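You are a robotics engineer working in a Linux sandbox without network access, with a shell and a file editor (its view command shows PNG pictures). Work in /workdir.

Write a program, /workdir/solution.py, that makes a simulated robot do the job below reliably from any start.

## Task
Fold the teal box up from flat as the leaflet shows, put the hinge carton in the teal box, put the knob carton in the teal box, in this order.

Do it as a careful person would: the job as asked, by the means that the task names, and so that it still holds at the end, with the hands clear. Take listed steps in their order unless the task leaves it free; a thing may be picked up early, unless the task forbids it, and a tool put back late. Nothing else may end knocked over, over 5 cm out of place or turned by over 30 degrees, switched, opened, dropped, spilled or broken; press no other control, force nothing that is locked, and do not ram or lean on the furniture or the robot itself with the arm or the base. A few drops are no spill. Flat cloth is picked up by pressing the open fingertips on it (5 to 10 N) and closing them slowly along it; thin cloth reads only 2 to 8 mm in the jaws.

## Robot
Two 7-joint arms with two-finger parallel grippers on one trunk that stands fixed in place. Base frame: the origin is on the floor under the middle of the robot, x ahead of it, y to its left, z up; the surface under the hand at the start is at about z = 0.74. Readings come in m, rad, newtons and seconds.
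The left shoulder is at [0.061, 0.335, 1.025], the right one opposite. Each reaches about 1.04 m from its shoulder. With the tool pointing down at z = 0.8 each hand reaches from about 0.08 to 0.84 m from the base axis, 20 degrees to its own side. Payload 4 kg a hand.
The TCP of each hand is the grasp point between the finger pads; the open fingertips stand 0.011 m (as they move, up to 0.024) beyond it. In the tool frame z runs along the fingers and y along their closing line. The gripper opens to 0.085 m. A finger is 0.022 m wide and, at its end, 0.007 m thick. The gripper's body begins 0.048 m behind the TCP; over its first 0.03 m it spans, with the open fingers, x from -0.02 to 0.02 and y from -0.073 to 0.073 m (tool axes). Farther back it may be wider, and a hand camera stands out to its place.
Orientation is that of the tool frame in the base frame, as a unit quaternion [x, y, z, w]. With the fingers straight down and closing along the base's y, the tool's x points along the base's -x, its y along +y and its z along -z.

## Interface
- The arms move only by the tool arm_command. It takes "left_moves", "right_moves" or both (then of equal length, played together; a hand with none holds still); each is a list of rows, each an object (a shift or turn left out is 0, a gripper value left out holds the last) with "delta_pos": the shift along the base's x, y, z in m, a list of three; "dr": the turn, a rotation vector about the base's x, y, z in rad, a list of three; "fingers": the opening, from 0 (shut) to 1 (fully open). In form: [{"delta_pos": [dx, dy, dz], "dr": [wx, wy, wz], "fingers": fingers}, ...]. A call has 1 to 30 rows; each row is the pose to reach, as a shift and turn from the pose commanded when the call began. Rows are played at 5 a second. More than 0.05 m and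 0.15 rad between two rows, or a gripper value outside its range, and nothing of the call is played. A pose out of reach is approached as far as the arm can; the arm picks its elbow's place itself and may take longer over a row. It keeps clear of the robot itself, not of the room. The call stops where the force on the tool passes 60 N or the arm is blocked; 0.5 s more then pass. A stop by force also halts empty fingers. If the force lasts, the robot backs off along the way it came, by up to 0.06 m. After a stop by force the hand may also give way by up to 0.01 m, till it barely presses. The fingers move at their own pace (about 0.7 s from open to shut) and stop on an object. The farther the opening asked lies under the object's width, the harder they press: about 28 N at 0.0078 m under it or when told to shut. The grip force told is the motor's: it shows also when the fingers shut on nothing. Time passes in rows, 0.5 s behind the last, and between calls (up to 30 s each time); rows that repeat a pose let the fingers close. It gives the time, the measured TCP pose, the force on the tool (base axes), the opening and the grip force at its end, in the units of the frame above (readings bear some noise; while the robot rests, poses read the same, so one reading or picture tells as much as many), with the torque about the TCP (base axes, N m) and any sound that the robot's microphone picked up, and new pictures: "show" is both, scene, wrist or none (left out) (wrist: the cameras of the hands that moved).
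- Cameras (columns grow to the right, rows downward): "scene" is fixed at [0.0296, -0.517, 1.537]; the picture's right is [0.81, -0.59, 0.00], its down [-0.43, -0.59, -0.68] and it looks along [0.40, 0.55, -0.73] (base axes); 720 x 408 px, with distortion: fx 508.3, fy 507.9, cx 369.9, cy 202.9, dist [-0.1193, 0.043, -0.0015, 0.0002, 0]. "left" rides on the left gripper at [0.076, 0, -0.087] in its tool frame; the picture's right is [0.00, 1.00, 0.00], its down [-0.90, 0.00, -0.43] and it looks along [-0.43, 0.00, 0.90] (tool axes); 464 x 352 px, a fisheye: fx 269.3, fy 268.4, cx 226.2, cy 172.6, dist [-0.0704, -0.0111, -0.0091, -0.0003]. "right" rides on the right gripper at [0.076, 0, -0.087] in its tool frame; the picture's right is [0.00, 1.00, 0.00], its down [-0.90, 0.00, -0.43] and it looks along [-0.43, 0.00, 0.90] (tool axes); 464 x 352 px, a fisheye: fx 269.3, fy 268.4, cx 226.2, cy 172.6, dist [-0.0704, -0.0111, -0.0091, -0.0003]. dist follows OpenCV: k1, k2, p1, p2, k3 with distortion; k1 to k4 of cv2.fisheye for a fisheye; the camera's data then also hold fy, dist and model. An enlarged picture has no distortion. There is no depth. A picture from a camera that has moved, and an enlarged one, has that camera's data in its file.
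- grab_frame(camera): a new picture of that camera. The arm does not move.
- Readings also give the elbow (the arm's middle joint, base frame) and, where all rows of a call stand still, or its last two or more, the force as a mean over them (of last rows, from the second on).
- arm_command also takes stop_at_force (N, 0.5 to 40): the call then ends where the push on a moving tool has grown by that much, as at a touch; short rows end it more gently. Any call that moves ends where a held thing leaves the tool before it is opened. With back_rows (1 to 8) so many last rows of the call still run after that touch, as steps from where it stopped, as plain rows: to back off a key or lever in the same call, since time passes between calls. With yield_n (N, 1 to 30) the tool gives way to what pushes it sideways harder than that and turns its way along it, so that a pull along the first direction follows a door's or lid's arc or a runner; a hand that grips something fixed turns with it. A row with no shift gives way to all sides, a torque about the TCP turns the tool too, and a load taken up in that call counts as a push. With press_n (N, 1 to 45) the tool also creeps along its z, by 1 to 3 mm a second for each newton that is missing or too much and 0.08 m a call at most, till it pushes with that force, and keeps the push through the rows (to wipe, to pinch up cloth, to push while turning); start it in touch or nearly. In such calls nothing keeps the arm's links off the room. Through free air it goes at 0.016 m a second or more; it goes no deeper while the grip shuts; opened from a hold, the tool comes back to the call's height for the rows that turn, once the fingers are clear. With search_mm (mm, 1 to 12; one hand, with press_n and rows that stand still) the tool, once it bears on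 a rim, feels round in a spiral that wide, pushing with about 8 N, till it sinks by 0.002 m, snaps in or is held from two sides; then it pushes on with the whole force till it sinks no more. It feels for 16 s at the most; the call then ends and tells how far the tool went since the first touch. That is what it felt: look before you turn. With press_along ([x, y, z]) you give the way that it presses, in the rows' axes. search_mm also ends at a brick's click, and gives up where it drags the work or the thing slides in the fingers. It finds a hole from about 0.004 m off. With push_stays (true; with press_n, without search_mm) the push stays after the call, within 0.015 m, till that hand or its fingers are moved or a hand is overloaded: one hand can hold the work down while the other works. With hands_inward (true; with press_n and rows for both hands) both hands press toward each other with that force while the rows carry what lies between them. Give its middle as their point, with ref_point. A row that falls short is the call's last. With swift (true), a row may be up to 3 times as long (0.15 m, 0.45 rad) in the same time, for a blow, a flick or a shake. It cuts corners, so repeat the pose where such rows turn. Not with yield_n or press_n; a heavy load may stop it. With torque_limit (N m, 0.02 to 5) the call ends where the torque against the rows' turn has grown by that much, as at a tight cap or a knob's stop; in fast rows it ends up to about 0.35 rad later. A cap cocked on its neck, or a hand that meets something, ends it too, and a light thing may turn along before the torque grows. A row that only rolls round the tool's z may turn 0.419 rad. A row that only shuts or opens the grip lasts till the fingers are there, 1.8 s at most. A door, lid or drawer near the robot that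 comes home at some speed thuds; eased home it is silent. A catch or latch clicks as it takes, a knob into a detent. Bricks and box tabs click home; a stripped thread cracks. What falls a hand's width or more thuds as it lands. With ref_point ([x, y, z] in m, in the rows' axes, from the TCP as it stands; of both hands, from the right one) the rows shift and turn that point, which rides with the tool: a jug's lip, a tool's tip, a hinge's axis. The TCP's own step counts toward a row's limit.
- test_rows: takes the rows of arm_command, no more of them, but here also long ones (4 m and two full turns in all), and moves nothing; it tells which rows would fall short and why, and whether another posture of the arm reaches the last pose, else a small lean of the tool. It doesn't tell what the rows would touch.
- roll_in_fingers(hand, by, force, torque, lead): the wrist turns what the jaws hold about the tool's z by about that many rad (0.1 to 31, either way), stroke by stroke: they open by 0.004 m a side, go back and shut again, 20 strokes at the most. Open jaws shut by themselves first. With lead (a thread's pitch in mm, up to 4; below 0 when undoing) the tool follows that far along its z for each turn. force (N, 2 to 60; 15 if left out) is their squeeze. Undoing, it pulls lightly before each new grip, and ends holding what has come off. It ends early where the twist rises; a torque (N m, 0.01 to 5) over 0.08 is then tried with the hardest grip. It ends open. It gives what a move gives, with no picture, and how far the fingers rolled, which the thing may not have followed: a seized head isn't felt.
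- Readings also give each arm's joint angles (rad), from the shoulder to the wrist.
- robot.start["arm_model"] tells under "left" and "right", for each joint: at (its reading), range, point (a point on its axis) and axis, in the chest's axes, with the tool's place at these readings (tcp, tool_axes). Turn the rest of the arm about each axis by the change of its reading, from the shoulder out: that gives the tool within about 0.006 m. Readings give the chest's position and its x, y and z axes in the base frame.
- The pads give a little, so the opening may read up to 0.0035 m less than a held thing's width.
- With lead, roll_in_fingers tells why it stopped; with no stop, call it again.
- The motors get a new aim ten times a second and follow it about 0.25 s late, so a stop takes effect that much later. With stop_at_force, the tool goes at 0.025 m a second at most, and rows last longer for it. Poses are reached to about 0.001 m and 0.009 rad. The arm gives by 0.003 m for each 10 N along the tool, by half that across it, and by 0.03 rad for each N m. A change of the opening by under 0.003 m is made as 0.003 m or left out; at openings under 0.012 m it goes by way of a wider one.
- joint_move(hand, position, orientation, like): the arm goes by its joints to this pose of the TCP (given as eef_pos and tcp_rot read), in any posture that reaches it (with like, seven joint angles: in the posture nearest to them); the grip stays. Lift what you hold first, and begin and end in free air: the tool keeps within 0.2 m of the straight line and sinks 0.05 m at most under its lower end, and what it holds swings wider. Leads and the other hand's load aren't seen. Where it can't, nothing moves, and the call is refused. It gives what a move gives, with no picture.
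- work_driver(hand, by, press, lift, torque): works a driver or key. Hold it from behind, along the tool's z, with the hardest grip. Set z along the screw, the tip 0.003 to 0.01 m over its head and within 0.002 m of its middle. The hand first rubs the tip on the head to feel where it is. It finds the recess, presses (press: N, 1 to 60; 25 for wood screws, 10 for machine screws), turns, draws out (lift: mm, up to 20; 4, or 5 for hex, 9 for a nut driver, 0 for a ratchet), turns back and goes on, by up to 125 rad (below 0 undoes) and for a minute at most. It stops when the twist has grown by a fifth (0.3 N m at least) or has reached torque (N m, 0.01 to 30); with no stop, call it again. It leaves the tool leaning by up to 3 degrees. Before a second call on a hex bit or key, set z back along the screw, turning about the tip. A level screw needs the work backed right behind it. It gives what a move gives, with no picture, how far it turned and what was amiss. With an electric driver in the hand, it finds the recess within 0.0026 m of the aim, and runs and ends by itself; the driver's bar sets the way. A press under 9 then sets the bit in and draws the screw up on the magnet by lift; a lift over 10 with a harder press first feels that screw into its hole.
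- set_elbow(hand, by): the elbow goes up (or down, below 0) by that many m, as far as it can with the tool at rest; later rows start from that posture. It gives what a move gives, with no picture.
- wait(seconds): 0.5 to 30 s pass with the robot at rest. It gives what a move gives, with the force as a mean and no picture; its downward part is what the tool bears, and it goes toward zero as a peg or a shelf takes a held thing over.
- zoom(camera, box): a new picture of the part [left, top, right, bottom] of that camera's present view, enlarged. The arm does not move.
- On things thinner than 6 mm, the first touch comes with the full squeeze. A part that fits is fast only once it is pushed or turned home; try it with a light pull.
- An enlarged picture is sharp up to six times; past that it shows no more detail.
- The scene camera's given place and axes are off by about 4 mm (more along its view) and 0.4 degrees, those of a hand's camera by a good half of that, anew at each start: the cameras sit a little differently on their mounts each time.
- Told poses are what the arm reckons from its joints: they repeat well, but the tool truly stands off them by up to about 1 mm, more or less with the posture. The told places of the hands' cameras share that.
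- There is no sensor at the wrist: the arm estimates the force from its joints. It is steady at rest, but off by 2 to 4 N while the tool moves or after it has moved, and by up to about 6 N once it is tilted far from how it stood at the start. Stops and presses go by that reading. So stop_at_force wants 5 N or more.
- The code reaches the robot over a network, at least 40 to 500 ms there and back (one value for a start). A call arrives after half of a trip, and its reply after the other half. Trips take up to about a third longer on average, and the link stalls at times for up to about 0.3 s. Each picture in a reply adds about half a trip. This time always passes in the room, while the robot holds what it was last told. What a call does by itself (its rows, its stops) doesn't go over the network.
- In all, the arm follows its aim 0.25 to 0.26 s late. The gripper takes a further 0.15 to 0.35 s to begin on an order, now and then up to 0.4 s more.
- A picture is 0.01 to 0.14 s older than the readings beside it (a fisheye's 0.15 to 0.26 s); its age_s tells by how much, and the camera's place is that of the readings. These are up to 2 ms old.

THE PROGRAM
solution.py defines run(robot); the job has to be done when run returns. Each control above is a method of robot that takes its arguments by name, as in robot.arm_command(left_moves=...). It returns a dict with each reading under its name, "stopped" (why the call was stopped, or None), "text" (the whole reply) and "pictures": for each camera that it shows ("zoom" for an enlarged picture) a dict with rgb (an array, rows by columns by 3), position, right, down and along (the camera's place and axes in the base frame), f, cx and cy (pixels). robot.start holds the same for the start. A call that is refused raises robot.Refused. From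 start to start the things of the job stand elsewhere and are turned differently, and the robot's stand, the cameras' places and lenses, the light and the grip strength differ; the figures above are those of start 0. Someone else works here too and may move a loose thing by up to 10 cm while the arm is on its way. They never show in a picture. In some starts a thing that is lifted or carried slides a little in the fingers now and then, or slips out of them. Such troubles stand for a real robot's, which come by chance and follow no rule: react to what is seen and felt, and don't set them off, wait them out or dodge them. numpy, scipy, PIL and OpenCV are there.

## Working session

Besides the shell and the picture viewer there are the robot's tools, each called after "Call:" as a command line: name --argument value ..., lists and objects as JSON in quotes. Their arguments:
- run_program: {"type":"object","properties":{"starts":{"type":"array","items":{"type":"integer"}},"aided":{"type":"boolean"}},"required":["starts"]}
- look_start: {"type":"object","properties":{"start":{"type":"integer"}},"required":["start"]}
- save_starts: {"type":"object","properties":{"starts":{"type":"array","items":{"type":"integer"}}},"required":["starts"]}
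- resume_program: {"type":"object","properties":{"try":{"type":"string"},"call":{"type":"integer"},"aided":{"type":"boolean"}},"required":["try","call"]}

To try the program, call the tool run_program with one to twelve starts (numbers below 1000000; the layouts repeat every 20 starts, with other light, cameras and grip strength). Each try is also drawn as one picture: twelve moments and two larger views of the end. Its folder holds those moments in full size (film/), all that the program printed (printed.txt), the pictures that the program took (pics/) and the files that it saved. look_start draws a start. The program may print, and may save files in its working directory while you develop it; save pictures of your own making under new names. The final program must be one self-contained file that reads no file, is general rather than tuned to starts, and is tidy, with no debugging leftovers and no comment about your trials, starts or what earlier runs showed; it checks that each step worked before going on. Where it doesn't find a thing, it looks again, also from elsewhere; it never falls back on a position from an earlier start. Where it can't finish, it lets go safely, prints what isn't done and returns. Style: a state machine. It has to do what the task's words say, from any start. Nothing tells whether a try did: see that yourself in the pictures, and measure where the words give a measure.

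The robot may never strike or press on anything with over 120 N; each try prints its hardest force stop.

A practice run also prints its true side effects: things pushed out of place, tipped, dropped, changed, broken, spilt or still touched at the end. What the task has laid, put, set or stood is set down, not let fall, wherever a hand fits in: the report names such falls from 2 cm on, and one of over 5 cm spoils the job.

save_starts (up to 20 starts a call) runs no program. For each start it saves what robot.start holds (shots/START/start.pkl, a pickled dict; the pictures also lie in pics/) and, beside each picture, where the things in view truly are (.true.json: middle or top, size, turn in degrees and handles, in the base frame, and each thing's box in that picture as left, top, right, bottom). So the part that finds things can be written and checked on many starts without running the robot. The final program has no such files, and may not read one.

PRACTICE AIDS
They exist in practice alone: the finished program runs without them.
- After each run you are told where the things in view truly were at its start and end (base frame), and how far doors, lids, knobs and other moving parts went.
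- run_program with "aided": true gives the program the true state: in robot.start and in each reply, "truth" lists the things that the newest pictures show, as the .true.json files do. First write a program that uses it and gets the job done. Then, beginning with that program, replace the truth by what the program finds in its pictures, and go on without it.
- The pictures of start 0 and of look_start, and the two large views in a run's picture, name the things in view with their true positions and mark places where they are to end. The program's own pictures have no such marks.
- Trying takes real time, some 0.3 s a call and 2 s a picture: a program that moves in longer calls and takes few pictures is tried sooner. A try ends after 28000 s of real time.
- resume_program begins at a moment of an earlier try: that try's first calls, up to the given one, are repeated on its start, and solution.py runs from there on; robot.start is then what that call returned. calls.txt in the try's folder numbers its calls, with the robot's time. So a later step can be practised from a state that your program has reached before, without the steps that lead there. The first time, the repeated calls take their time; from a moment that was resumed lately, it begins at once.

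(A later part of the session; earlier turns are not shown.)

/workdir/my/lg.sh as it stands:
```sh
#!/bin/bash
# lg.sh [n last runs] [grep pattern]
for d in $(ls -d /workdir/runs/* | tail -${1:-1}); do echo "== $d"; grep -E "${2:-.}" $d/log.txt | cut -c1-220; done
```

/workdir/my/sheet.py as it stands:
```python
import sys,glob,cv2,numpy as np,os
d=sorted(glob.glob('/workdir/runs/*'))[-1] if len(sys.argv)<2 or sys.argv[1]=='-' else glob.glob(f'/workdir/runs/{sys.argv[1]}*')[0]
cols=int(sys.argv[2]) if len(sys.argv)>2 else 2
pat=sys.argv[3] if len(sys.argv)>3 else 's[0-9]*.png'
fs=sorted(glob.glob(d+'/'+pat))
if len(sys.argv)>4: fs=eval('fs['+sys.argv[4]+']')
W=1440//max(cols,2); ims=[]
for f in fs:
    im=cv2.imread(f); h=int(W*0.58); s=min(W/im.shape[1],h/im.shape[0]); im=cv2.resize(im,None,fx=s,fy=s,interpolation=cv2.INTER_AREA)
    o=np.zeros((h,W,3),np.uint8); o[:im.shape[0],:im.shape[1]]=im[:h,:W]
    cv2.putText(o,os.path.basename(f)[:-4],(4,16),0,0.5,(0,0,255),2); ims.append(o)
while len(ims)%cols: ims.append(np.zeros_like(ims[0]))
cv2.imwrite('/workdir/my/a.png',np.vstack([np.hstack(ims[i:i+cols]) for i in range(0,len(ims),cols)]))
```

Call:
resume_program --try "025_start13" --call 118 --aided true

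```text
start 13: the program crashed; ended at 279 s after 18 calls; force stops 0; side effects: kit box left back ear is still touched; kit box right side is still touched; kit box right inner is still touched; picture: runs/027_start13/film.png
truly, at the start (base frame, m): teal box middle [0.391, 0.001, 0.741], turned 77.0 degrees; hinge carton middle [0.53, 0.279, 0.754], turned 161.0 degrees; teal box inside top [0.387, 0.002, 0.743], turned 77.0 degrees; knob carton middle [0.512, -0.33, 0.754], turned -22.0 degrees; teal box right inner wall middle [0.438, 0.205, 0.741], turned to 0.0 degrees (shut 90.0, open 0.0); teal box right wall top middle [0.43, 0.172, 0.741], turned to 0.0 degrees (shut 90.0, open 0.0); teal box left front ear middle [0.456, -0.152, 0.741], turned to 0.0 degrees (shut 90.0, open 0.0); teal box left wall top middle [0.352, -0.169, 0.741], turned to 0.0 degrees (shut 90.0, open 0.0); teal box left outer wall middle [0.36, -0.135, 0.741], turned to 0.0 degrees (shut 90.0, open 0.0); teal box left inner wall middle [0.345, -0.203, 0.741], turned to 0.0 degrees (shut 90.0, open 0.0); teal box right outer wall middle [0.423, 0.138, 0.741], turned to 0.0 degrees (shut 90.0, open 0.0); teal box right front ear middle [0.516, 0.111, 0.741], turned to 0.0 degrees (shut 90.0, open 0.0); teal box right back ear middle [0.327, 0.154, 0.741], turned to 0.0 degrees (shut 90.0, open 0.0); teal box front wall middle [0.487, -0.021, 0.741], turned to 0.0 degrees (shut 90.0, open 0.0); teal box left back ear middle [0.267, -0.108, 0.741], turned to 0.0 degrees (shut 90.0, open 0.0); leaflet middle [0.723, -0.162, 0.873], turned -87.0 degrees
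truly, at the end (base frame, m): teal box middle [0.395, 0.001, 0.741], turned 79.0 degrees; hinge carton middle [0.53, 0.279, 0.754], turned 161.0 degrees; teal box inside top [0.391, 0.002, 0.743], turned 79.0 degrees; knob carton middle [0.512, -0.33, 0.754], turned -22.0 degrees; teal box right wall top middle [0.416, 0.106, 0.808], turned to 12.5 degrees (shut 90.0, open 0.0); teal box right inner wall middle [0.412, 0.085, 0.788], turned to 126.0 degrees (shut 90.0, open 0.0); teal box right outer wall middle [0.416, 0.107, 0.773], turned to 90.2 degrees (shut 90.0, open 0.0); teal box right front ear middle [0.457, 0.096, 0.776], turned to 89.8 degrees (shut 90.0, open 0.0); teal box right back ear middle [0.374, 0.112, 0.776], turned to 89.9 degrees (shut 90.0, open 0.0); teal box left back ear middle [0.333, -0.097, 0.776], turned to 83.8 degrees (shut 90.0, open 0.0); teal box left front ear middle [0.416, -0.114, 0.776], turned to 82.5 degrees (shut 90.0, open 0.0); teal box left outer wall middle [0.368, -0.137, 0.742], turned to 0.0 degrees (shut 90.0, open 0.0); teal box left wall top middle [0.361, -0.171, 0.742], turned to 0.0 degrees (shut 90.0, open 0.0); teal box front wall middle [0.466, -0.013, 0.773], turned to 80.0 degrees (shut 90.0, open 0.0); teal box back wall middle [0.324, 0.015, 0.773], turned to 80.1 degrees (shut 90.0, open 0.0); teal box left inner wall middle [0.355, -0.204, 0.742], turned to 0.0 degrees (shut 90.0, open 0.0)
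truly, parts that move: teal box right inner wall turns from 90 (shut) to 0 (open) degrees: 0 at the start, 0 to 126 on the way, 126 at the end; teal box right wall top turns from 90 (shut) to 0 (open) degrees: 0 at the start, -0.5 to 12.5 on the way, 12.5 at the end; teal box left front ear turns from 90 (shut) to 0 (open) degrees: 0 at the start, 0 to 82.8 on the way, 82.5 at the end; teal box left wall top turns from 90 (shut) to 0 (open) degrees: 0 at the start, 0 to 0 on the way, 0 at the end; teal box left outer wall turns from 90 (shut) to 0 (open) degrees: 0 at the start, 0 to 0 on the way, 0 at the end; teal box left inner wall turns from 90 (shut) to 0 (open) degrees: 0 at the start, 0 to 0 on the way, 0 at the end; teal box right outer wall turns from 90 (shut) to 0 (open) degrees: 0 at the start, 0 to 91.3 on the way, 90.2 at the end; teal box right front ear turns from 90 (shut) to 0 (open) degrees: 0 at the start, 0 to 94.5 on the way, 89.8 at the end
Traceback (most recent call last):
  File "solution.py", line 461, in run
    arms.move(step=0.005, **{hand: [inner_finger(u, w, gap, lean)]*2})
    ~~~~~~~~~^^^^^^^^^^^^^^^^^^^^^^^^^^^^^^^^^^^^^^^^^^^^^^^^^^^^^^^^^
  File "solution.py", line 127, in move
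    raise Setback(reply["stopped"] or "a pose was out of reach")
<run_path>.Setback: stopped in row 3 (left hand): the held thing left the tool; the commanded pose is now the measured one
```

```bash
cd /workdir && my/lg.sh; python3 my/sheet.py - 2
```

```text
== /workdir/runs/027_start13
#1 r:-100,0,140.7 e-1,0,1 F1,1,-1 
#2 r:-162,0,221.9 e-1,0,0 F1,-1,0 
#3 r:-169,0,221.1 e0,0,1 F0,-1,0 
  > left d0,0,0.0  Fw=77 LFe=90 LNe=90 Liw=114 Low=90 Lwt=10 Nw=77 RFe=83 RNe=85
#5 r:-108,0,80.2 e0,0,0 F1,0,1 o74.8 
#6 r:-108,0,73.2 e-1,0,1 F1,-1,0 o74.8 
  >  d0,0,0.0  Fw=77 LFe=90 LNe=90 Liw=115 Low=90 Lwt=9 Nw=77 RFe=83 RNe=85
#8 r:-108,0,68.4 e0,0,1 F1,-1,0 o74.8 
  >  d0,0,0.0  Fw=77 LFe=90 LNe=90 Liw=115 Low=90 Lwt=9 Nw=77 RFe=83 RNe=85
#10 r:-108,0,66.3 e0,0,0 F1,-1,0 o64.7 
  >  d0,0,0.0  Fw=77 LFe=90 LNe=90 Liw=115 Low=90 Lwt=9 Nw=77 RFe=83 RNe=85
#12 r:-108,0,64.0 e-1,0,1 F1,0,0 o54.8 
  >  d0,0,0.0  Fw=78 LFe=90 LNe=90 Liw=115 Low=90 Lwt=9 Nw=77 RFe=83 RNe=84
#14 r:-108,0,62.1 e-1,0,1 F1,-1,1 o46.7 
  >  d0,0,0.0  Fw=80 LFe=90 LNe=90 Liw=115 Low=90 Lwt=9 Nw=79 RFe=83 RNe=84
#16 r:-108,0,61.2 e-1,0,1 F1,0,-1 o39.7 
  >  d0,0,0.0  Fw=80 LFe=90 LNe=90 Liw=115 Low=90 Lwt=9 Nw=79 RFe=82 RNe=84
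MARK 17
#18 l:92,0,38.7 e-1,-1,4 F-2,-1,3 o31.3  stopped in row 3 (left hand): the held thing left the tool; the commanded pose is now the measured oneTraceback (most recent call last):
  File "/workdir/my/sheet.py", line 13, in <module>
    cv2.imwrite('/workdir/my/a.png',np.vstack([np.hstack(ims[i:i+cols]) for i in range(0,len(ims),cols)]))
                                    ~~~~~~~~~^^^^^^^^^^^^^^^^^^^^^^^^^^^^^^^^^^^^^^^^^^^^^^^^^^^^^^^^^^^^
    return _nx.concatenate(arrs, 0, dtype=dtype, casting=casting)
           ~~~~~~~~~~~~~~~^^^^^^^^^^^^^^^^^^^^^^^^^^^^^^^^^^^^^^^
ValueError: need at least one array to concatenate
```

```bash
cd /workdir && cat src/core.py
```

```text
import math
from dataclasses import dataclass, replace

import cv2
import numpy as np
from scipy import ndimage, optimize
from scipy.spatial.transform import Rotation

HANDS = ("left", "right")
SIDE = {"left": 1, "right": -1}
OTHER = {"left": "right", "right": "left"}
FULL_GAP = 0.085
UP = np.array([0.0, 0.0, 1.0])
USUAL_POSTURE = np.radians([0, 20, -30, 100, 10, 60, 140])


class Setback(Exception):
    """A step did not go as planned; the state machine backs off and looks again."""


def vec(*values):
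    return np.array(values, float)


def unit(v):
    return np.asarray(v, float) / np.linalg.norm(v)


def sin(degrees):
    return math.sin(math.radians(degrees))


def cos(degrees):
    return math.cos(math.radians(degrees))


def tan(degrees):
    return math.tan(math.radians(degrees))


def tool_axes(along, camera_side):
    """Tool frame with the fingers pointing `along` and the hand camera toward `camera_side`."""
    z = unit(along)
    x = unit(camera_side - z * (camera_side @ z))
    return np.column_stack([x, np.cross(z, x), z])


def finger_reach(gap):
    """How far the fingertips stand beyond the TCP at this opening."""
    link = 0.05715
    return 0.0240 + math.sqrt(link ** 2 - (gap / 2 - 0.0052) ** 2) - 0.9958 * link


@dataclass(frozen=True)
class Pose:
    position: np.ndarray
    axes: np.ndarray
    gap: float

    def shifted(self, shift):
        return replace(self, position=self.position + shift)

    def with_gap(self, gap):
        return replace(self, gap=gap)

    def tip(self, offset=np.zeros(3)):
        return self.position + self.axes[:, 2] * finger_reach(self.gap) + offset


def tip_pose(point, axes, gap, offset=np.zeros(3)):
    """The pose that puts the fingertips' middle, plus `offset`, on `point`."""
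    return Pose(point - offset - axes[:, 2] * finger_reach(gap), axes, gap)


class Arms:
    """Moves the hands through absolute poses and keeps track of what they were last told."""

    ROWS_PER_CALL = 24

    def __init__(self, robot):
        self.robot = robot
        self.readings = dict(robot.start)
        self.aim = {hand: self.pose(hand) for hand in HANDS}
        self.model = robot.start["arm_model"]

    def pose(self, hand):
        return Pose(np.array(self.readings[hand + "_eef_pos"]),
                    Rotation.from_quat(self.readings[hand + "_tcp_rot"]).as_matrix(),
                    min(FULL_GAP, max(0.0, self.readings[hand + "_opening"])))

    def force(self, hand):
        return np.array(self.readings[hand + "_contact_force"])

    def lag(self, hand):
        """How far the hand is held off its aim by what it pushes against."""
        return self.pose(hand).position - self.aim[hand].position

    def reach_margin(self, hand, pose):
        """How far the wrist stays from where the elbow would be fully bent or straight."""
        model = self.model[hand]
        shoulder, elbow, wrist = (np.array(model["point"][joint]) for joint in (1, 3, 5))
        upper, fore = np.linalg.norm(elbow - shoulder), np.linalg.norm(wrist - elbow)
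        bent = math.sqrt(upper ** 2 + fore ** 2 + 2 * upper * fore * math.cos(model["range"][3][1]))
        shoulder = self.readings["chest position"] + shoulder @ np.array(self.readings["chest axes"])
        span = np.linalg.norm(pose.position - pose.axes[:, 2] * np.linalg.norm(model["tcp"] - wrist) - shoulder)
        return min(span - bent, upper + fore - span)

    def move(self, step=0.04, turn=0.13, touch=None, **paths):
        """Plays a list of poses for each named hand; tells whether a touch of `touch` N ended it."""
        rows = {hand: self._subdivide(hand, path, step, turn) for hand, path in paths.items()}
        count = max(len(path) for path in rows.values())
        for path in rows.values():
            path += [path[-1]] * (count - len(path))
        for first in range(0, count, self.ROWS_PER_CALL):
            part = {hand: path[first:first + self.ROWS_PER_CALL] for hand, path in rows.items()}
            arguments = {hand + "_moves": self._rows(hand, path) for hand, path in part.items()}
            if touch:
                arguments["stop_at_force"] = touch
            reply = self.robot.arm_command(**arguments)
            self.readings.update(reply)
            short = "out of reach" in reply["text"]
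            for hand, path in part.items():
                self.aim[hand] = self.pose(hand).with_gap(path[-1].gap) if reply["stopped"] or short else path[-1]
            if reply["stopped"] and touch:
                return True
            if reply["stopped"] or short:
                raise Setback(reply["stopped"] or "a pose was out of reach")
        return False

    def settle_posture(self, hand):
        """Brings an arm whose elbow or wrist has wandered back to its usual posture, in free air."""
        wander = np.abs(np.array(self.readings[hand + "_joint angles"]) - USUAL_POSTURE)
        if wander[[0, 2, 4]].max() > math.radians(50) or self.readings[hand + "_joint angles"][1] < 0:
            aim = self.aim[hand]
            reply = self.robot.joint_move(hand=hand, position=aim.position.tolist(), like=USUAL_POSTURE.tolist(),
                                          orientation=Rotation.from_matrix(aim.axes).as_quat().tolist())
            self.readings.update(reply)

    def _subdivide(self, hand, path, step, turn):
        rows, last = [], self.aim[hand]
        for pose in path:
            shift = pose.position - last.position
            spin = Rotation.from_matrix(pose.axes @ last.axes.T).as_rotvec()
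            count = max(1, math.ceil(np.linalg.norm(shift) / step), math.ceil(np.linalg.norm(spin) / turn))
            for part in np.arange(1, count + 1) / count:
                rows.append(Pose(last.position + shift * part,
                                 Rotation.from_rotvec(spin * part).as_matrix() @ last.axes, pose.gap))
            last = pose
        return rows

    def _rows(self, hand, path):
        aim = self.aim[hand]
        return [{"delta_pos": (pose.position - aim.position).tolist(),
                 "dr": Rotation.from_matrix(pose.axes @ aim.axes.T).as_rotvec().tolist(),
                 "fingers": float(np.clip(pose.gap / FULL_GAP, 0.0, 1.0))} for pose in path]


class Frame:
    """Axes on the box: u along it to the robot's left, v across it toward the robot, w up from the table."""

    def __init__(self, origin, yaw):
        u = vec(cos(yaw), sin(yaw), 0)
        self.origin = np.array(origin, float)
        self.axes = np.column_stack([u, np.cross(UP, u), UP])

    def point(self, u, v, w):
        return self.origin + self.axes @ vec(u, v, w)

    def way(self, u, v, w):
        return self.axes @ vec(u, v, w)

    def local(self, point):
        return (point - self.origin) @ self.axes
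```

```bash
cd /workdir && cat src/dev.py && cat src/fold.py && cat my/e.py && cat my/mk.sh my/lg.sh my/l2.sh my/sheet.py my/tr.py; ls runs | tail -5
```

```text
# ---------------- dev only
import pickle
np.set_printoptions(precision=1,suppress=True,linewidth=160)
_log=open('log.txt','w')
def print(*a): _log.write(' '.join(str(x) for x in a)+'\n'); _log.flush()
def hand_boxes(o):
    tip=finger_reach(o); h=o/2; B=[]
    for s in (1,-1):
        B+=[(-.011,.011,s*h,s*(h+.0075),tip-.038,tip),(-.011,.011,s*h,s*(h+.016),tip-.045,tip-.008),
            (-.014,.014,s*h,s*(h+.030),tip-.056,tip-.038),(-.014,.014,s*h,s*(.055+h*.45),tip-.068,tip-.05)]
    B+=[(-.02,.02,-.063-h*.24,.063+h*.24,-.095,-.045),(-.038,.038,-.045,.045,-.14,-.068),(-.046,.046,-.046,.046,-.33,-.13),
        (.03,.108,-.017,.017,-.122,-.08),(.04,.083,-.046,.046,-.175,-.135),(-.062,-.03,-.02,.02,-.13,-.085)]
    B=np.array(B).reshape(-1,3,2); return B.min(2),B.max(2)
_G=np.array([(a,b,c) for a in (0,.5,1) for b in (0,.25,.5,.75,1) for c in (0,.25,.5,.75,1)])
def hand_pts(P):
    lo,hi=hand_boxes(P.gap); return (lo[:,None]+(hi-lo)[:,None]*_G[None]).reshape(-1,3)@P.axes.T+P.position
def hand_dist(P,pts):
    lo,hi=hand_boxes(P.gap); q=(pts-P.position)@P.axes
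    d=np.maximum(lo[None]-q[:,None],q[:,None]-hi[None]); return (np.linalg.norm(np.maximum(d,0),axis=2)+np.minimum(d.max(2),0)).min()
def clear(A,B): return min(hand_dist(A,hand_pts(B)),hand_dist(B,hand_pts(A)))
class Spy:
    def __init__(s,robot):
        s.r=robot; s.start=robot.start; s.Refused=robot.Refused; s.n=0; s.truth={}; s.take(robot.start); s.B=None; s.arms=None; s.verbose=True; s.J=open('joints.txt','w'); s.cam=robot.start.get('pictures',{}).get('scene')
    def take(s,r):
        t=r.get('truth')
        if t:
            for x in t: s.truth[x['name']]=x
    def __getattr__(s,name):
        def f(**kw):
            r=getattr(s.r,name)(**kw); s.n+=1; s.take(r)
            if name=='joint_move': print('#%d JM'%s.n,kw['hand'],np.degrees(s.arms.readings[kw['hand']+'_joint angles']).round(),'->',np.degrees(r[kw['hand']+'_joint angles']).round(),r['stopped'] or '')
            return r
        return f
    def arm_command(s,**kw):
        a=s.arms; n=len(kw.get('left_moves') or kw.get('right_moves')); c=9; P={}
        for i in sorted(set(list(range(0,n,2))+[n-1])):
            for h in HANDS:
                m=kw.get(h+'_moves'); A=a.aim[h]
                P[h]=A if m is None else Pose(A.position+m[i]['delta_pos'],Rotation.from_rotvec(m[i]['dr']).as_matrix()@A.axes,m[i]['fingers']*.085)
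            c=min(c,clear(*[P[h].shifted(a.lag(h)) for h in HANDS]))
        if c<0.002: print('CLEARANCE',c); raise RuntimeError('clearance')
        r=s.r.arm_command(**kw); s.n+=1; s.take(r)
        ex=[l[:110] for l in r['text'].split('\n') if not l.startswith(('left_','right_','chest','t:','left joints','right joints')) and l.strip()]
        if s.verbose or ex or c<.012:
            Rm=s.B.axes if s.B else np.eye(3); o=s.B.origin if s.B else 0; out=[]
            for h in HANDS:
                p=Pose(np.array(r[h+'_eef_pos']),Rotation.from_quat(r[h+'_tcp_rot']).as_matrix(),max(0,r[h+'_opening'])); F=np.array(r[h+'_contact_force'])@Rm; e=(p.position-P[h].position)@Rm*1000
                if h+'_moves' in kw or np.linalg.norm(F)>6:
                    out.append('%s:%d,%d,%.1f e%d,%d,%d F%d,%d,%d'%(h[0],*np.round((p.tip()-o)@Rm*1000,1),*np.round(e),*np.round(F))+(' o%.1f'%(p.gap*1000) if p.gap>.002 else ''))
            s.J.write('#%d '%s.n+' | '.join(' '.join('%d'%x for x in np.degrees(r[h+'_joint angles']))+' E%d,%d,%d'%tuple(np.array(r[h+'_elbow'])*100) for h in HANDS)+'\n'); s.J.flush()
            print('#%d'%s.n,*out,'c%d'%(c*1000) if c<.04 else '',*ex)
        return r
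    def now(s):
        flip=sin(s.truth['teal box']['yaw'])<0
        m={'back':'NF'[flip],'front':'FN'[flip],'right':'LR'[flip],'left':'RL'[flip]}
        return {''.join(m.get(w,w[0]) for w in n.split()[2:]):t['now'] for n,t in s.truth.items() if 'now' in t}
    def angles(s,tag=''):
        if 'teal box' not in s.truth: return
        b=s.truth['teal box']; T=s.box(); d=''
        if s.B: d='d%d,%d,%.1f'%(*(s.B.local(T.origin)*1000).round()[:2],math.degrees(math.asin(T.axes[:,0]@s.B.axes[:,1])))
        print('  >',tag,d,'tilt%s'%b.get('tilt') if b.get('tilt') else '',*[k+'=%.0f'%a for k,a in sorted(s.now().items()) if abs(a)>0.5])
    def ang(s,tag=''):
        s.grab_frame(camera='scene'); s.angles(tag)
    def box(s):
        t=s.truth['teal box']; return Frame([t['centre'][0],t['centre'][1],.74],t['yaw']%180)
    def snap(s,name,at=None,size=0.22,cam='scene'):
        if cam!='scene': r=s.grab_frame(camera=cam); p=r['pictures'][cam]
        else:
            if s.cam is None: s.cam=s.grab_frame(camera='scene')['pictures']['scene']
            c=s.cam; at=s.B.point(0,0,.06) if at is None else at
            d=np.asarray(at)-c['position']; z=d@c['along']; u=c['cx']+c['f']*(d@c['right'])/z; v=c['cy']+c['f']*(d@c['down'])/z; w=c['f']*size/z
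            hh,ww=c['rgb'].shape[:2]
            r=s.zoom(camera=cam,box=[int(max(0,u-w)),int(max(0,v-w*hh/ww)),int(min(ww,u+w)),int(min(hh,v+w*hh/ww))]); p=r['pictures']['zoom']
        cv2.imwrite(f's{s.n:03d}_{name}.png',p['rgb'][:,:,::-1]); s.angles(name)
def setup(robot):
    global spy
    if 'arm_model' not in robot.start: robot.start['arm_model']=pickle.load(open('/workdir/shots/0/start.pkl','rb'))['arm_model']
    spy=Spy(robot); arms=Arms(spy); spy.arms=arms
    if 'teal box' not in spy.truth: spy.grab_frame(camera='scene')
    if 'teal box' in spy.truth: spy.B=spy.box()
    return arms


CARD = 0.003
HALF_WIDTH = 0.0665       # middle of the base to a long wall's crease
WALL = 0.0635             # crease to free edge of a long wall
HALF_LENGTH = 0.108
EAR_CREASE = 0.105
HINGE_HEIGHT = 0.0015
PARK_HEIGHT = 0.22


def upright_axes(box, hand, lean=0.0, tilt=0.0):
    """Jaws along the box, camera toward the robot; the hand leans to its own side and tilts toward +v."""
    return tool_axes(box.way(-SIDE[hand] * tan(lean), -tan(tilt), -1), box.way(0, 1, 0))


def park_pose(box, hand, gap=0.0):
    return tip_pose(box.point(SIDE[hand] * 0.17, 0.0, PARK_HEIGHT), upright_axes(box, hand), gap)


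def park(arms, box, hands=HANDS):
    """Lifts the hands along their fingers, then takes each to its own side."""
    lifts = {}
    for hand in hands:
        aim = arms.aim[hand]
        rise = max(0.0, 0.14 - box.local(aim.tip())[2])
        lifts[hand] = [aim.shifted(-aim.axes[:, 2] * rise / -aim.axes[2, 2])]
    arms.move(**lifts)
    arms.move(**{hand: [replace(arms.aim[hand], position=park_pose(box, hand).position)] for hand in hands})
    arms.move(**{hand: [park_pose(box, hand)] for hand in hands})
    for hand in hands:
        arms.settle_posture(hand)


def hold_pose(box, hand, u, v, lean, tilt=0.0):
    """Shut fingers standing on the base."""
    axes = upright_axes(box, hand, lean, tilt)
    heel = -0.005 * axes[:, 1] * np.sign(axes[2, 1]) - 0.008 * axes[:, 0] * np.clip(axes[2, 0] * 10, -1, 1)
    return tip_pose(box.point(u, v, CARD), axes, 0.0, heel)


def hold_down(arms, hand, contact, force):
    arms.move(**{hand: [contact.shifted(UP * 0.12), contact.shifted(UP * 0.01)]})
    arms.move(step=0.005, **{hand: [contact.shifted(-UP * force * 0.0005)] * 2})


def best_hand(arms, plan):
    """The hand with more room to reach; `plan(hand)` gives its pose and that of the other hand."""
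    def margin(hand):
        return min(arms.reach_margin(*pair) for pair in zip((hand, OTHER[hand]), plan(hand)))
    return max(HANDS, key=margin)


def pad_pose(point, outward, camera_side, tilt, gap):
    """The pose that puts the sharp tip edge of the outer finger's pad on `point`."""
    axes = tool_axes(-outward * sin(tilt) - UP * cos(tilt), camera_side)
    return tip_pose(point, axes, gap, (outward * cos(tilt) - UP * sin(tilt)) * gap / 2)


def bite(arms, hand, hinge, outward, length, pad, push, top):
    """Presses a pad against a flat panel's free edge and swings the panel up about `hinge`."""
    def on_arc(angle, depth, height=0.0):
        return pad(hinge + outward * (length * cos(angle) - depth) + UP * (length * sin(angle) + height))

    arms.move(**{hand: [on_arc(0, -0.008, 0.01)]})
    free = arms.force(hand)
    arms.move(step=0.005, **{hand: [on_arc(0, -0.008, -0.002)] * 2})
    floor = arms.lag(hand)[2] - 0.002
    depth = 0.001 * push
    arms.move(step=0.005, **{hand: [on_arc(0, -0.008, floor - 0.0005), on_arc(0, depth, floor - 0.0005), on_arc(2, depth, floor)]})
    for _ in range(4):
        missing = push - (arms.force(hand) - free) @ outward
        if missing < 1.5:
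            break
        extra = min(0.001 * missing, 0.005)
        depth += extra
        brace = arms.aim[OTHER[hand]].shifted((outward - UP * 0.3) * extra)
        arms.move(step=0.005, **{hand: [on_arc(2, depth, floor)], OTHER[hand]: [brace]})
    spy.ang('depth=%.1f' % (depth * 1000))
    arms.move(**{hand: [on_arc(a, depth, floor) for a in np.arange(top, 2, -4)[::-1]]})
    spy.ang('top')
    arms.move(step=0.01, **{hand: [on_arc(top, -0.015)]})


def start_long_wall(arms, box, side):
    outward = box.way(0, side, 0)
    hinge = box.point(0, side * HALF_WIDTH, 0)

    def pad(hand, point):
        return pad_pose(point, outward, box.way(-SIDE[hand], 0, 0), 6, 0.06)

    def plan(hand):
        return (pad(hand, hinge + outward * (WALL + 0.008)),
                hold_pose(box, OTHER[hand], -SIDE[hand] * 0.02, -side * 0.03, 22, -side * 25))

    hand = best_hand(arms, plan)
    holder = OTHER[hand]
    start, contact = plan(hand)
    print(hand, 'margins', arms.reach_margin(hand, start), arms.reach_margin(holder, contact))
    above = start.shifted(UP * 0.1)
    arms.move(**{hand: [replace(above, position=arms.aim[hand].position), above.shifted(box.way(SIDE[hand] * 0.08, 0, 0.05)), above]})
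    hold_down(arms, holder, contact, 38)
    arms.move(**{holder: [arms.aim[holder].shifted(outward * 0.005)]})
    bite(arms, hand, hinge, outward, WALL, lambda point: pad(hand, point), 18.0, 38)
    park(arms, box)


def push_long_wall(arms, box, side, top):
    def on_arc(hand, angle, radius=0.053):
        axes = upright_axes(box, hand, 10)
        corner = box.point(SIDE[hand] * 0.04, side * (HALF_WIDTH + radius * cos(angle)), HINGE_HEIGHT + radius * sin(angle))
        return tip_pose(corner, axes, 0.0, -side * axes[:, 0] * 0.011)

    def plan(hand):
        return on_arc(hand, 5, 0.07), hold_pose(box, OTHER[hand], -SIDE[hand] * 0.045, -side * 0.02, 18)

    hand = best_hand(arms, plan)
    start, contact = plan(hand)
    print(hand, 'margins', arms.reach_margin(hand, start), arms.reach_margin(OTHER[hand], contact))
    hold_down(arms, OTHER[hand], contact, 30)
    arms.move(**{hand: [start.shifted(UP * 0.1), start]})
    arms.move(**{hand: [on_arc(hand, a) for a in np.arange(top, 5, -6)[::-1]]})
    arms.robot.wait(seconds=8)
    spy.ang('push')
    arms.move(**{hand: [on_arc(hand, a) for a in np.arange(60, top, 10)[::-1]]})
    park(arms, box)


def fold_ear(arms, box, hand, side, wall_angle, angles):
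    own = SIDE[hand]
    rise = box.way(0, side * cos(wall_angle), sin(wall_angle))
    inward = box.way(0, -side * sin(wall_angle), cos(wall_angle))
    along = box.way(own, 0, 0)
    hinge = box.point(own * EAR_CREASE, side * HALF_WIDTH, HINGE_HEIGHT) + rise * 0.025
    axes = upright_axes(box, hand)

    def on_arc(angle):
        face = inward * cos(angle) - along * sin(angle)
        return tip_pose(hinge + (along * cos(angle) + inward * sin(angle)) * 0.042 - face * 0.013, axes, 0.0)

    start = tip_pose(box.point(own * 0.145, side * (HALF_WIDTH + WALL * cos(wall_angle) + 0.03), 0.022), axes, 0.0)
    arms.move(**{hand: [start.shifted(UP * 0.1), start]})
    last = -10
    for angle in angles:
        arms.move(**{hand: [on_arc(a) for a in np.arange(angle, last, -10)[::-1]]})
        spy.ang('ear %d' % angle)
        last = angle
    arms.move(**{hand: [on_arc(a) for a in np.arange(60, last, 15)[::-1]]})
    arms.move(**{hand: [on_arc(60).shifted(along * 0.01), on_arc(60).shifted(along * 0.01 + UP * 0.08)]})
    spy.ang('back')


MID_CREASE = 0.175
INNER_WALL = 0.065


def close_end(arms, box, hand):
    own = SIDE[hand]
    outward = box.way(own, 0, 0)

    def pad(point):
        return pad_pose(point, outward, box.way(0, 1, 0), 6, 0.06)

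    def inner_finger(u, w, gap, lean=0.0):
        axes = upright_axes(box, hand, lean)
        return tip_pose(box.point(own * u, 0, w), axes, gap, (-outward * cos(lean) + UP * sin(lean)) * gap / 2)

    hold_down(arms, OTHER[hand], hold_pose(box, OTHER[hand], -own * 0.05, 0, 20), 30)
    arms.move(**{hand: [pad(box.point(own * 0.248, 0, 0.1))]})
    bite(arms, hand, box.point(own * MID_CREASE, 0, 0), outward, INNER_WALL, pad, 13, 60)
    arms.move(step=0.02, **{hand: [inner_finger(0.25, 0.075, 0.0), inner_finger(0.25, 0.012, 0.0), inner_finger(0.238, 0.014, 0.0), inner_finger(0.218, 0.03, 0.0)]})
    spy.ang('under')
    arms.move(**{hand: [inner_finger(HALF_LENGTH + 0.007 + 0.102 * cos(a), 0.102 * sin(a), 0.0) for a in range(20, 95, 5)]})
    spy.ang('up'); print('MARK', spy.n)
    roll(arms, box, hand)


def roll(arms, box, hand):
    own = SIDE[hand]
    outward = box.way(own, 0, 0)

    def inner_finger(u, w, gap, lean=0.0):
        axes = upright_axes(box, hand, lean)
        return tip_pose(box.point(own * u, 0, w), axes, gap, (-outward * cos(lean) + UP * sin(lean)) * gap / 2)

    arms.move(step=0.01, **{hand: [inner_finger(0.11, 0.102, g, g * 200) for g in (0.015, 0.03, 0.045, 0.06, 0.075)]})
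    for u, w, gap, lean in ((0.088, 0.097, 0.075, 15), (0.07, 0.08, 0.075, 15), (0.066, 0.072, 0.06, 15), (0.064, 0.066, 0.048, 15), (0.066, 0.055, 0.045, 10), (0.07, 0.045, 0.04, 6), (0.078, 0.036, 0.032, 3), (0.088, 0.03, 0.022, 0), (0.097, 0.028, 0.013, 0), (0.1, 0.028, 0.008, 0)):
        arms.move(step=0.005, **{hand: [inner_finger(u, w, gap, lean)]})
        spy.ang()
def run(robot):
    arms=setup(robot); box=spy.B
    hand='left'; own=1; outward=box.way(own,0,0); g='right'
    def inner_finger(u, w, gap, lean=0.0):
        axes = upright_axes(box, hand, lean)
        return tip_pose(box.point(own * u, 0, w), axes, gap, (-outward * cos(lean) + UP * sin(lean)) * gap / 2)
    arms.aim[hand]=inner_finger(0.07, 0.045, 0.04, 6)
    arms.aim[g]=hold_pose(box, g, -own * 0.05, 0, 20).shifted(-UP*.015)
    park(arms,box,(g,)); spy.ang('left')
    axes=tool_axes(box.way(own*tan(8),0,-1),outward)
    def ears(w,gap): return tip_pose(box.point(-own*.108,0,w),axes,gap)
    arms.move(**{g:[replace(ears(.2,.075),position=arms.aim[g].position),ears(.12,.075),ears(.08,.075)]})
    for w,gap in ((.072,.075),(.068,.075),(.066,.065),(.063,.055),(.061,.047),(.06,.04)):
        arms.move(step=.003,**{g:[ears(w,gap)]*2}); spy.ang()
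    print('MARK',spy.n)
    for u, w, gap, lean in ((0.078, 0.036, 0.032, 3), (0.088, 0.03, 0.022, 0), (0.097, 0.028, 0.013, 0), (0.1, 0.028, 0.008, 0),(.104,.028,0)+(0,)):
        arms.move(step=0.005, **{hand: [inner_finger(u, w, gap, lean)]*2})
        spy.ang()
    arms.move(**{hand: [inner_finger(.09, .028, .03)]*3}); spy.ang()
    park(arms,box); spy.snap('end')
#!/bin/bash
cd /workdir; cat src/core.py src/dev.py $@ > solution.py
#!/bin/bash
# lg.sh [n last runs] [grep pattern]
for d in $(ls -d /workdir/runs/* | tail -${1:-1}); do echo "== $d"; grep -E "${2:-.}" $d/log.txt | cut -c1-220; done
#!/bin/bash
cd /workdir; my/lg.sh ${2:-1} | sed -E 's/ [rl]:-?[0-9]{2},-?[0-9],[0-9.]* e[0-9,-]* F[0-9,-]*,[123][0-9]( |$)/ /' ; python3 my/sheet.py - ${1:-3} 2>/dev/null
import sys,glob,cv2,numpy as np,os
d=sorted(glob.glob('/workdir/runs/*'))[-1] if len(sys.argv)<2 or sys.argv[1]=='-' else glob.glob(f'/workdir/runs/{sys.argv[1]}*')[0]
cols=int(sys.argv[2]) if len(sys.argv)>2 else 2
pat=sys.argv[3] if len(sys.argv)>3 else 's[0-9]*.png'
fs=sorted(glob.glob(d+'/'+pat))
if len(sys.argv)>4: fs=eval('fs['+sys.argv[4]+']')
W=1440//max(cols,2); ims=[]
for f in fs:
    im=cv2.imread(f); h=int(W*0.58); s=min(W/im.shape[1],h/im.shape[0]); im=cv2.resize(im,None,fx=s,fy=s,interpolation=cv2.INTER_AREA)
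    o=np.zeros((h,W,3),np.uint8); o[:im.shape[0],:im.shape[1]]=im[:h,:W]
    cv2.putText(o,os.path.basename(f)[:-4],(4,16),0,0.5,(0,0,255),2); ims.append(o)
while len(ims)%cols: ims.append(np.zeros_like(ims[0]))
cv2.imwrite('/workdir/my/a.png',np.vstack([np.hstack(ims[i:i+cols]) for i in range(0,len(ims),cols)]))
import json,glob,numpy as np
def truth(s):
    T={}
    for f in glob.glob(f'/workdir/shots/{s}/pics/*.true.json'):
        for t in json.load(open(f))['things']: T[t['name']]=t
    return T
if __name__=='__main__':
  for s in range(20):
    T=truth(s)
    print('==',s)
    for n,t in T.items():
        if 'moves' not in t: print('  ',n,t.get('centre',t.get('top')),t['size'],t['yaw'])
    b=T['teal box'];c=np.array(b['centre']);a=np.radians(b['yaw'])
    R=np.array([[np.cos(a),np.sin(a),0],[-np.sin(a),np.cos(a),0],[0,0,1]])
    if s<3:
      for n,t in sorted(T.items()):
        if 'moves' in t: print('      ',n,(R@(t['centre']-c)).round(4),(R@(t['pivot']-c)).round(4),[(R@(h-c)).round(4) for h in t.get('handles',[])])
023_start13
024_start13
025_start13
026_start13
027_start13
```

View /workdir/start0/pics/000_scene.png

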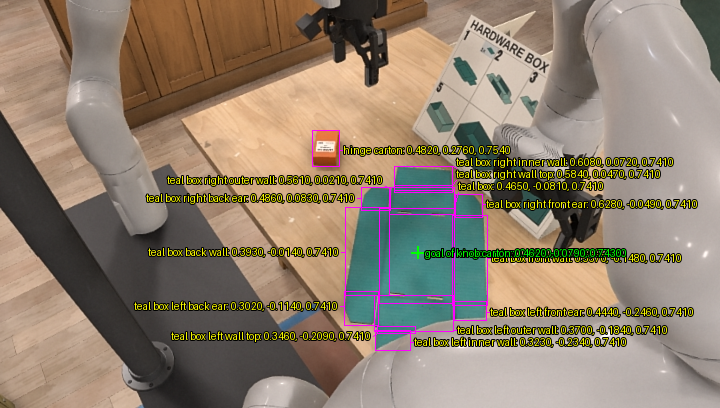

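```bash
cd /workdir && cat runs/027_start13/log.txt | cut -c1-200; ls runs/027_start13 runs/027_start13/film; ls my; python3 my/tr.py | head -40
```

```text
#1 r:-100,0,140.7 e-1,0,1 F1,1,-1 
#2 r:-162,0,221.9 e-1,0,0 F1,-1,0 
#3 r:-169,0,221.1 e0,0,1 F0,-1,0 
  > left d0,0,0.0  Fw=77 LFe=90 LNe=90 Liw=114 Low=90 Lwt=10 Nw=77 RFe=83 RNe=85
#5 r:-108,0,80.2 e0,0,0 F1,0,1 o74.8 
#6 r:-108,0,73.2 e-1,0,1 F1,-1,0 o74.8 
  >  d0,0,0.0  Fw=77 LFe=90 LNe=90 Liw=115 Low=90 Lwt=9 Nw=77 RFe=83 RNe=85
#8 r:-108,0,68.4 e0,0,1 F1,-1,0 o74.8 
  >  d0,0,0.0  Fw=77 LFe=90 LNe=90 Liw=115 Low=90 Lwt=9 Nw=77 RFe=83 RNe=85
#10 r:-108,0,66.3 e0,0,0 F1,-1,0 o64.7 
  >  d0,0,0.0  Fw=77 LFe=90 LNe=90 Liw=115 Low=90 Lwt=9 Nw=77 RFe=83 RNe=85
#12 r:-108,0,64.0 e-1,0,1 F1,0,0 o54.8 
  >  d0,0,0.0  Fw=78 LFe=90 LNe=90 Liw=115 Low=90 Lwt=9 Nw=77 RFe=83 RNe=84
#14 r:-108,0,62.1 e-1,0,1 F1,-1,1 o46.7 
  >  d0,0,0.0  Fw=80 LFe=90 LNe=90 Liw=115 Low=90 Lwt=9 Nw=79 RFe=83 RNe=84
#16 r:-108,0,61.2 e-1,0,1 F1,0,-1 o39.7 
  >  d0,0,0.0  Fw=80 LFe=90 LNe=90 Liw=115 Low=90 Lwt=9 Nw=79 RFe=82 RNe=84
MARK 17
#18 l:92,0,38.7 e-1,-1,4 F-2,-1,3 o31.3  stopped in row 3 (left hand): the held thing left the tool; the commanded pose is now the measured one
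runs/027_start13:
calls.txt
film
film.png
joints.txt
log.txt
pics
printed.txt
solution.py

runs/027_start13/film:
00_196s.png
01_208s.png
02_223s.png
03_248s.png
04_248s.png
05_254s.png
06_261s.png
07_263s.png
08_265s.png
09_274s.png
10_277s.png
11_279s.png
a.png
e.py
hand.py
l2.sh
last.sh
lg.sh
lib.py
mk.sh
ov.py
sc0.png
sc12.png
sc18.png
sc6.png
sheet.py
short.sh
steps.py
t1.py
tr.py
== 0
   teal box [0.465, -0.081, 0.741] [0.216, 0.133, 0.003] 47.0
   hinge carton [0.482, 0.276, 0.754] [0.052, 0.095, 0.028] 142.0
   teal box inside [0.462, -0.079, 0.743] [0.172, 0.106] 47.0
   knob carton [0.379, -0.346, 0.754] [0.045, 0.08, 0.028] -152.0
       teal box back wall [-0.0001  0.0984  0.    ] [-0.0005  0.0665  0.    ] []
       teal box front wall [ 0.0001 -0.0984  0.    ] [-0.0002 -0.0672  0.    ] []
       teal box left back ear [-0.1353  0.0967  0.    ] [-0.1055  0.0985  0.    ] [array([-0.1595,  0.0919,  0.    ])]
       teal box left front ear [-0.135  -0.0972  0.    ] [-0.1046 -0.0989  0.    ] [array([-0.1596, -0.0928,  0.    ])]
       teal box left inner wall [-0.2087 -0.0005  0.    ] [-0.1783 -0.0008  0.    ] [array([-0.2321, -0.0004,  0.    ])]
       teal box left outer wall [-0.1401 -0.0008  0.    ] [-0.1082  0.0002  0.    ] []
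       teal box left wall top [-0.1748 -0.0003  0.    ] [-0.1719 -0.0004  0.    ] []
       teal box right back ear [0.1343 0.0965 0.    ] [0.1046 0.0989 0.    ] [array([0.1596, 0.0928, 0.    ])]
       teal box right front ear [ 0.1346 -0.0974  0.    ] [ 0.1048 -0.0992  0.    ] [array([ 0.1595, -0.0933,  0.    ])]
       teal box right inner wall [ 2.094e-01 -2.000e-04  0.000e+00] [ 0.1783 -0.0006  0.    ] [array([ 0.2328, -0.0003,  0.    ])]
       teal box right outer wall [ 0.1401 -0.0006  0.    ] [ 0.1082 -0.0002  0.    ] []
       teal box right wall top [0.1748 0.0003 0.    ] [ 0.1712 -0.0003  0.    ] []
== 1
   teal box [0.441, 0.046, 0.741] [0.216, 0.133, 0.003] -105.0
   hinge carton [0.543, 0.356, 0.754] [0.052, 0.095, 0.028] 78.0
   teal box inside [0.445, 0.045, 0.743] [0.172, 0.106] -105.0
   knob carton [0.417, -0.383, 0.754] [0.045, 0.08, 0.028] 52.0
       teal box back wall [0.0005 0.0985 0.    ] [0.0008 0.0665 0.    ] []
       teal box front wall [-0.0005 -0.0985  0.    ] [-0.0008 -0.0665  0.    ] []
       teal box left back ear [-0.1338  0.0977  0.    ] [-0.1043  0.0994  0.    ] [array([-0.1588,  0.0941,  0.    ])]
       teal box left front ear [-0.1357 -0.0964  0.    ] [-0.1053 -0.0976  0.    ] [array([-0.1598, -0.0915,  0.    ])]
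       teal box left inner wall [-0.2094  0.0008  0.    ] [-0.1783  0.0009  0.    ] [array([-0.2324,  0.0019,  0.    ])]
       teal box left outer wall [-0.14    0.0008  0.    ] [-0.108   0.0011  0.    ] []
       teal box left wall top [-0.1751  0.0007  0.    ] [-0.171   0.0008  0.    ] []
       teal box right back ear [0.1357 0.0964 0.    ] [0.1051 0.0986 0.    ] [array([0.1598, 0.0915, 0.    ])]
       teal box right front ear [ 0.1338 -0.0977  0.    ] [ 0.1043 -0.0994  0.    ] [array([ 0.1588, -0.0941,  0.    ])]
       teal box right inner wall [ 0.2094 -0.0008  0.    ] [ 0.1783 -0.0009  0.    ] [array([ 0.2322, -0.0009,  0.    ])]
       teal box right outer wall [ 0.14   -0.0008  0.    ] [ 0.108  -0.0011  0.    ] []
       teal box right wall top [ 0.1751 -0.0007  0.    ] [ 0.171  -0.0008  0.    ] []
== 2
   teal box [0.441, 0.123, 0.741] [0.216, 0.133, 0.003] 83.0
   hinge carton [0.36, 0.434, 0.754] [0.052, 0.095, 0.028] 170.0
   teal box inside [0.437, 0.123, 0.743] [0.172, 0.106] 83.0
   knob carton [0.429, -0.259, 0.754] [0.045, 0.08, 0.028] -113.0
   leaflet [0.717, 0.064, 0.873] [0.42, 0.193, 0.265] -100.0Exception ignored on flushing sys.stdout:
BrokenPipeError: [Errno 32] Broken pipe
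```

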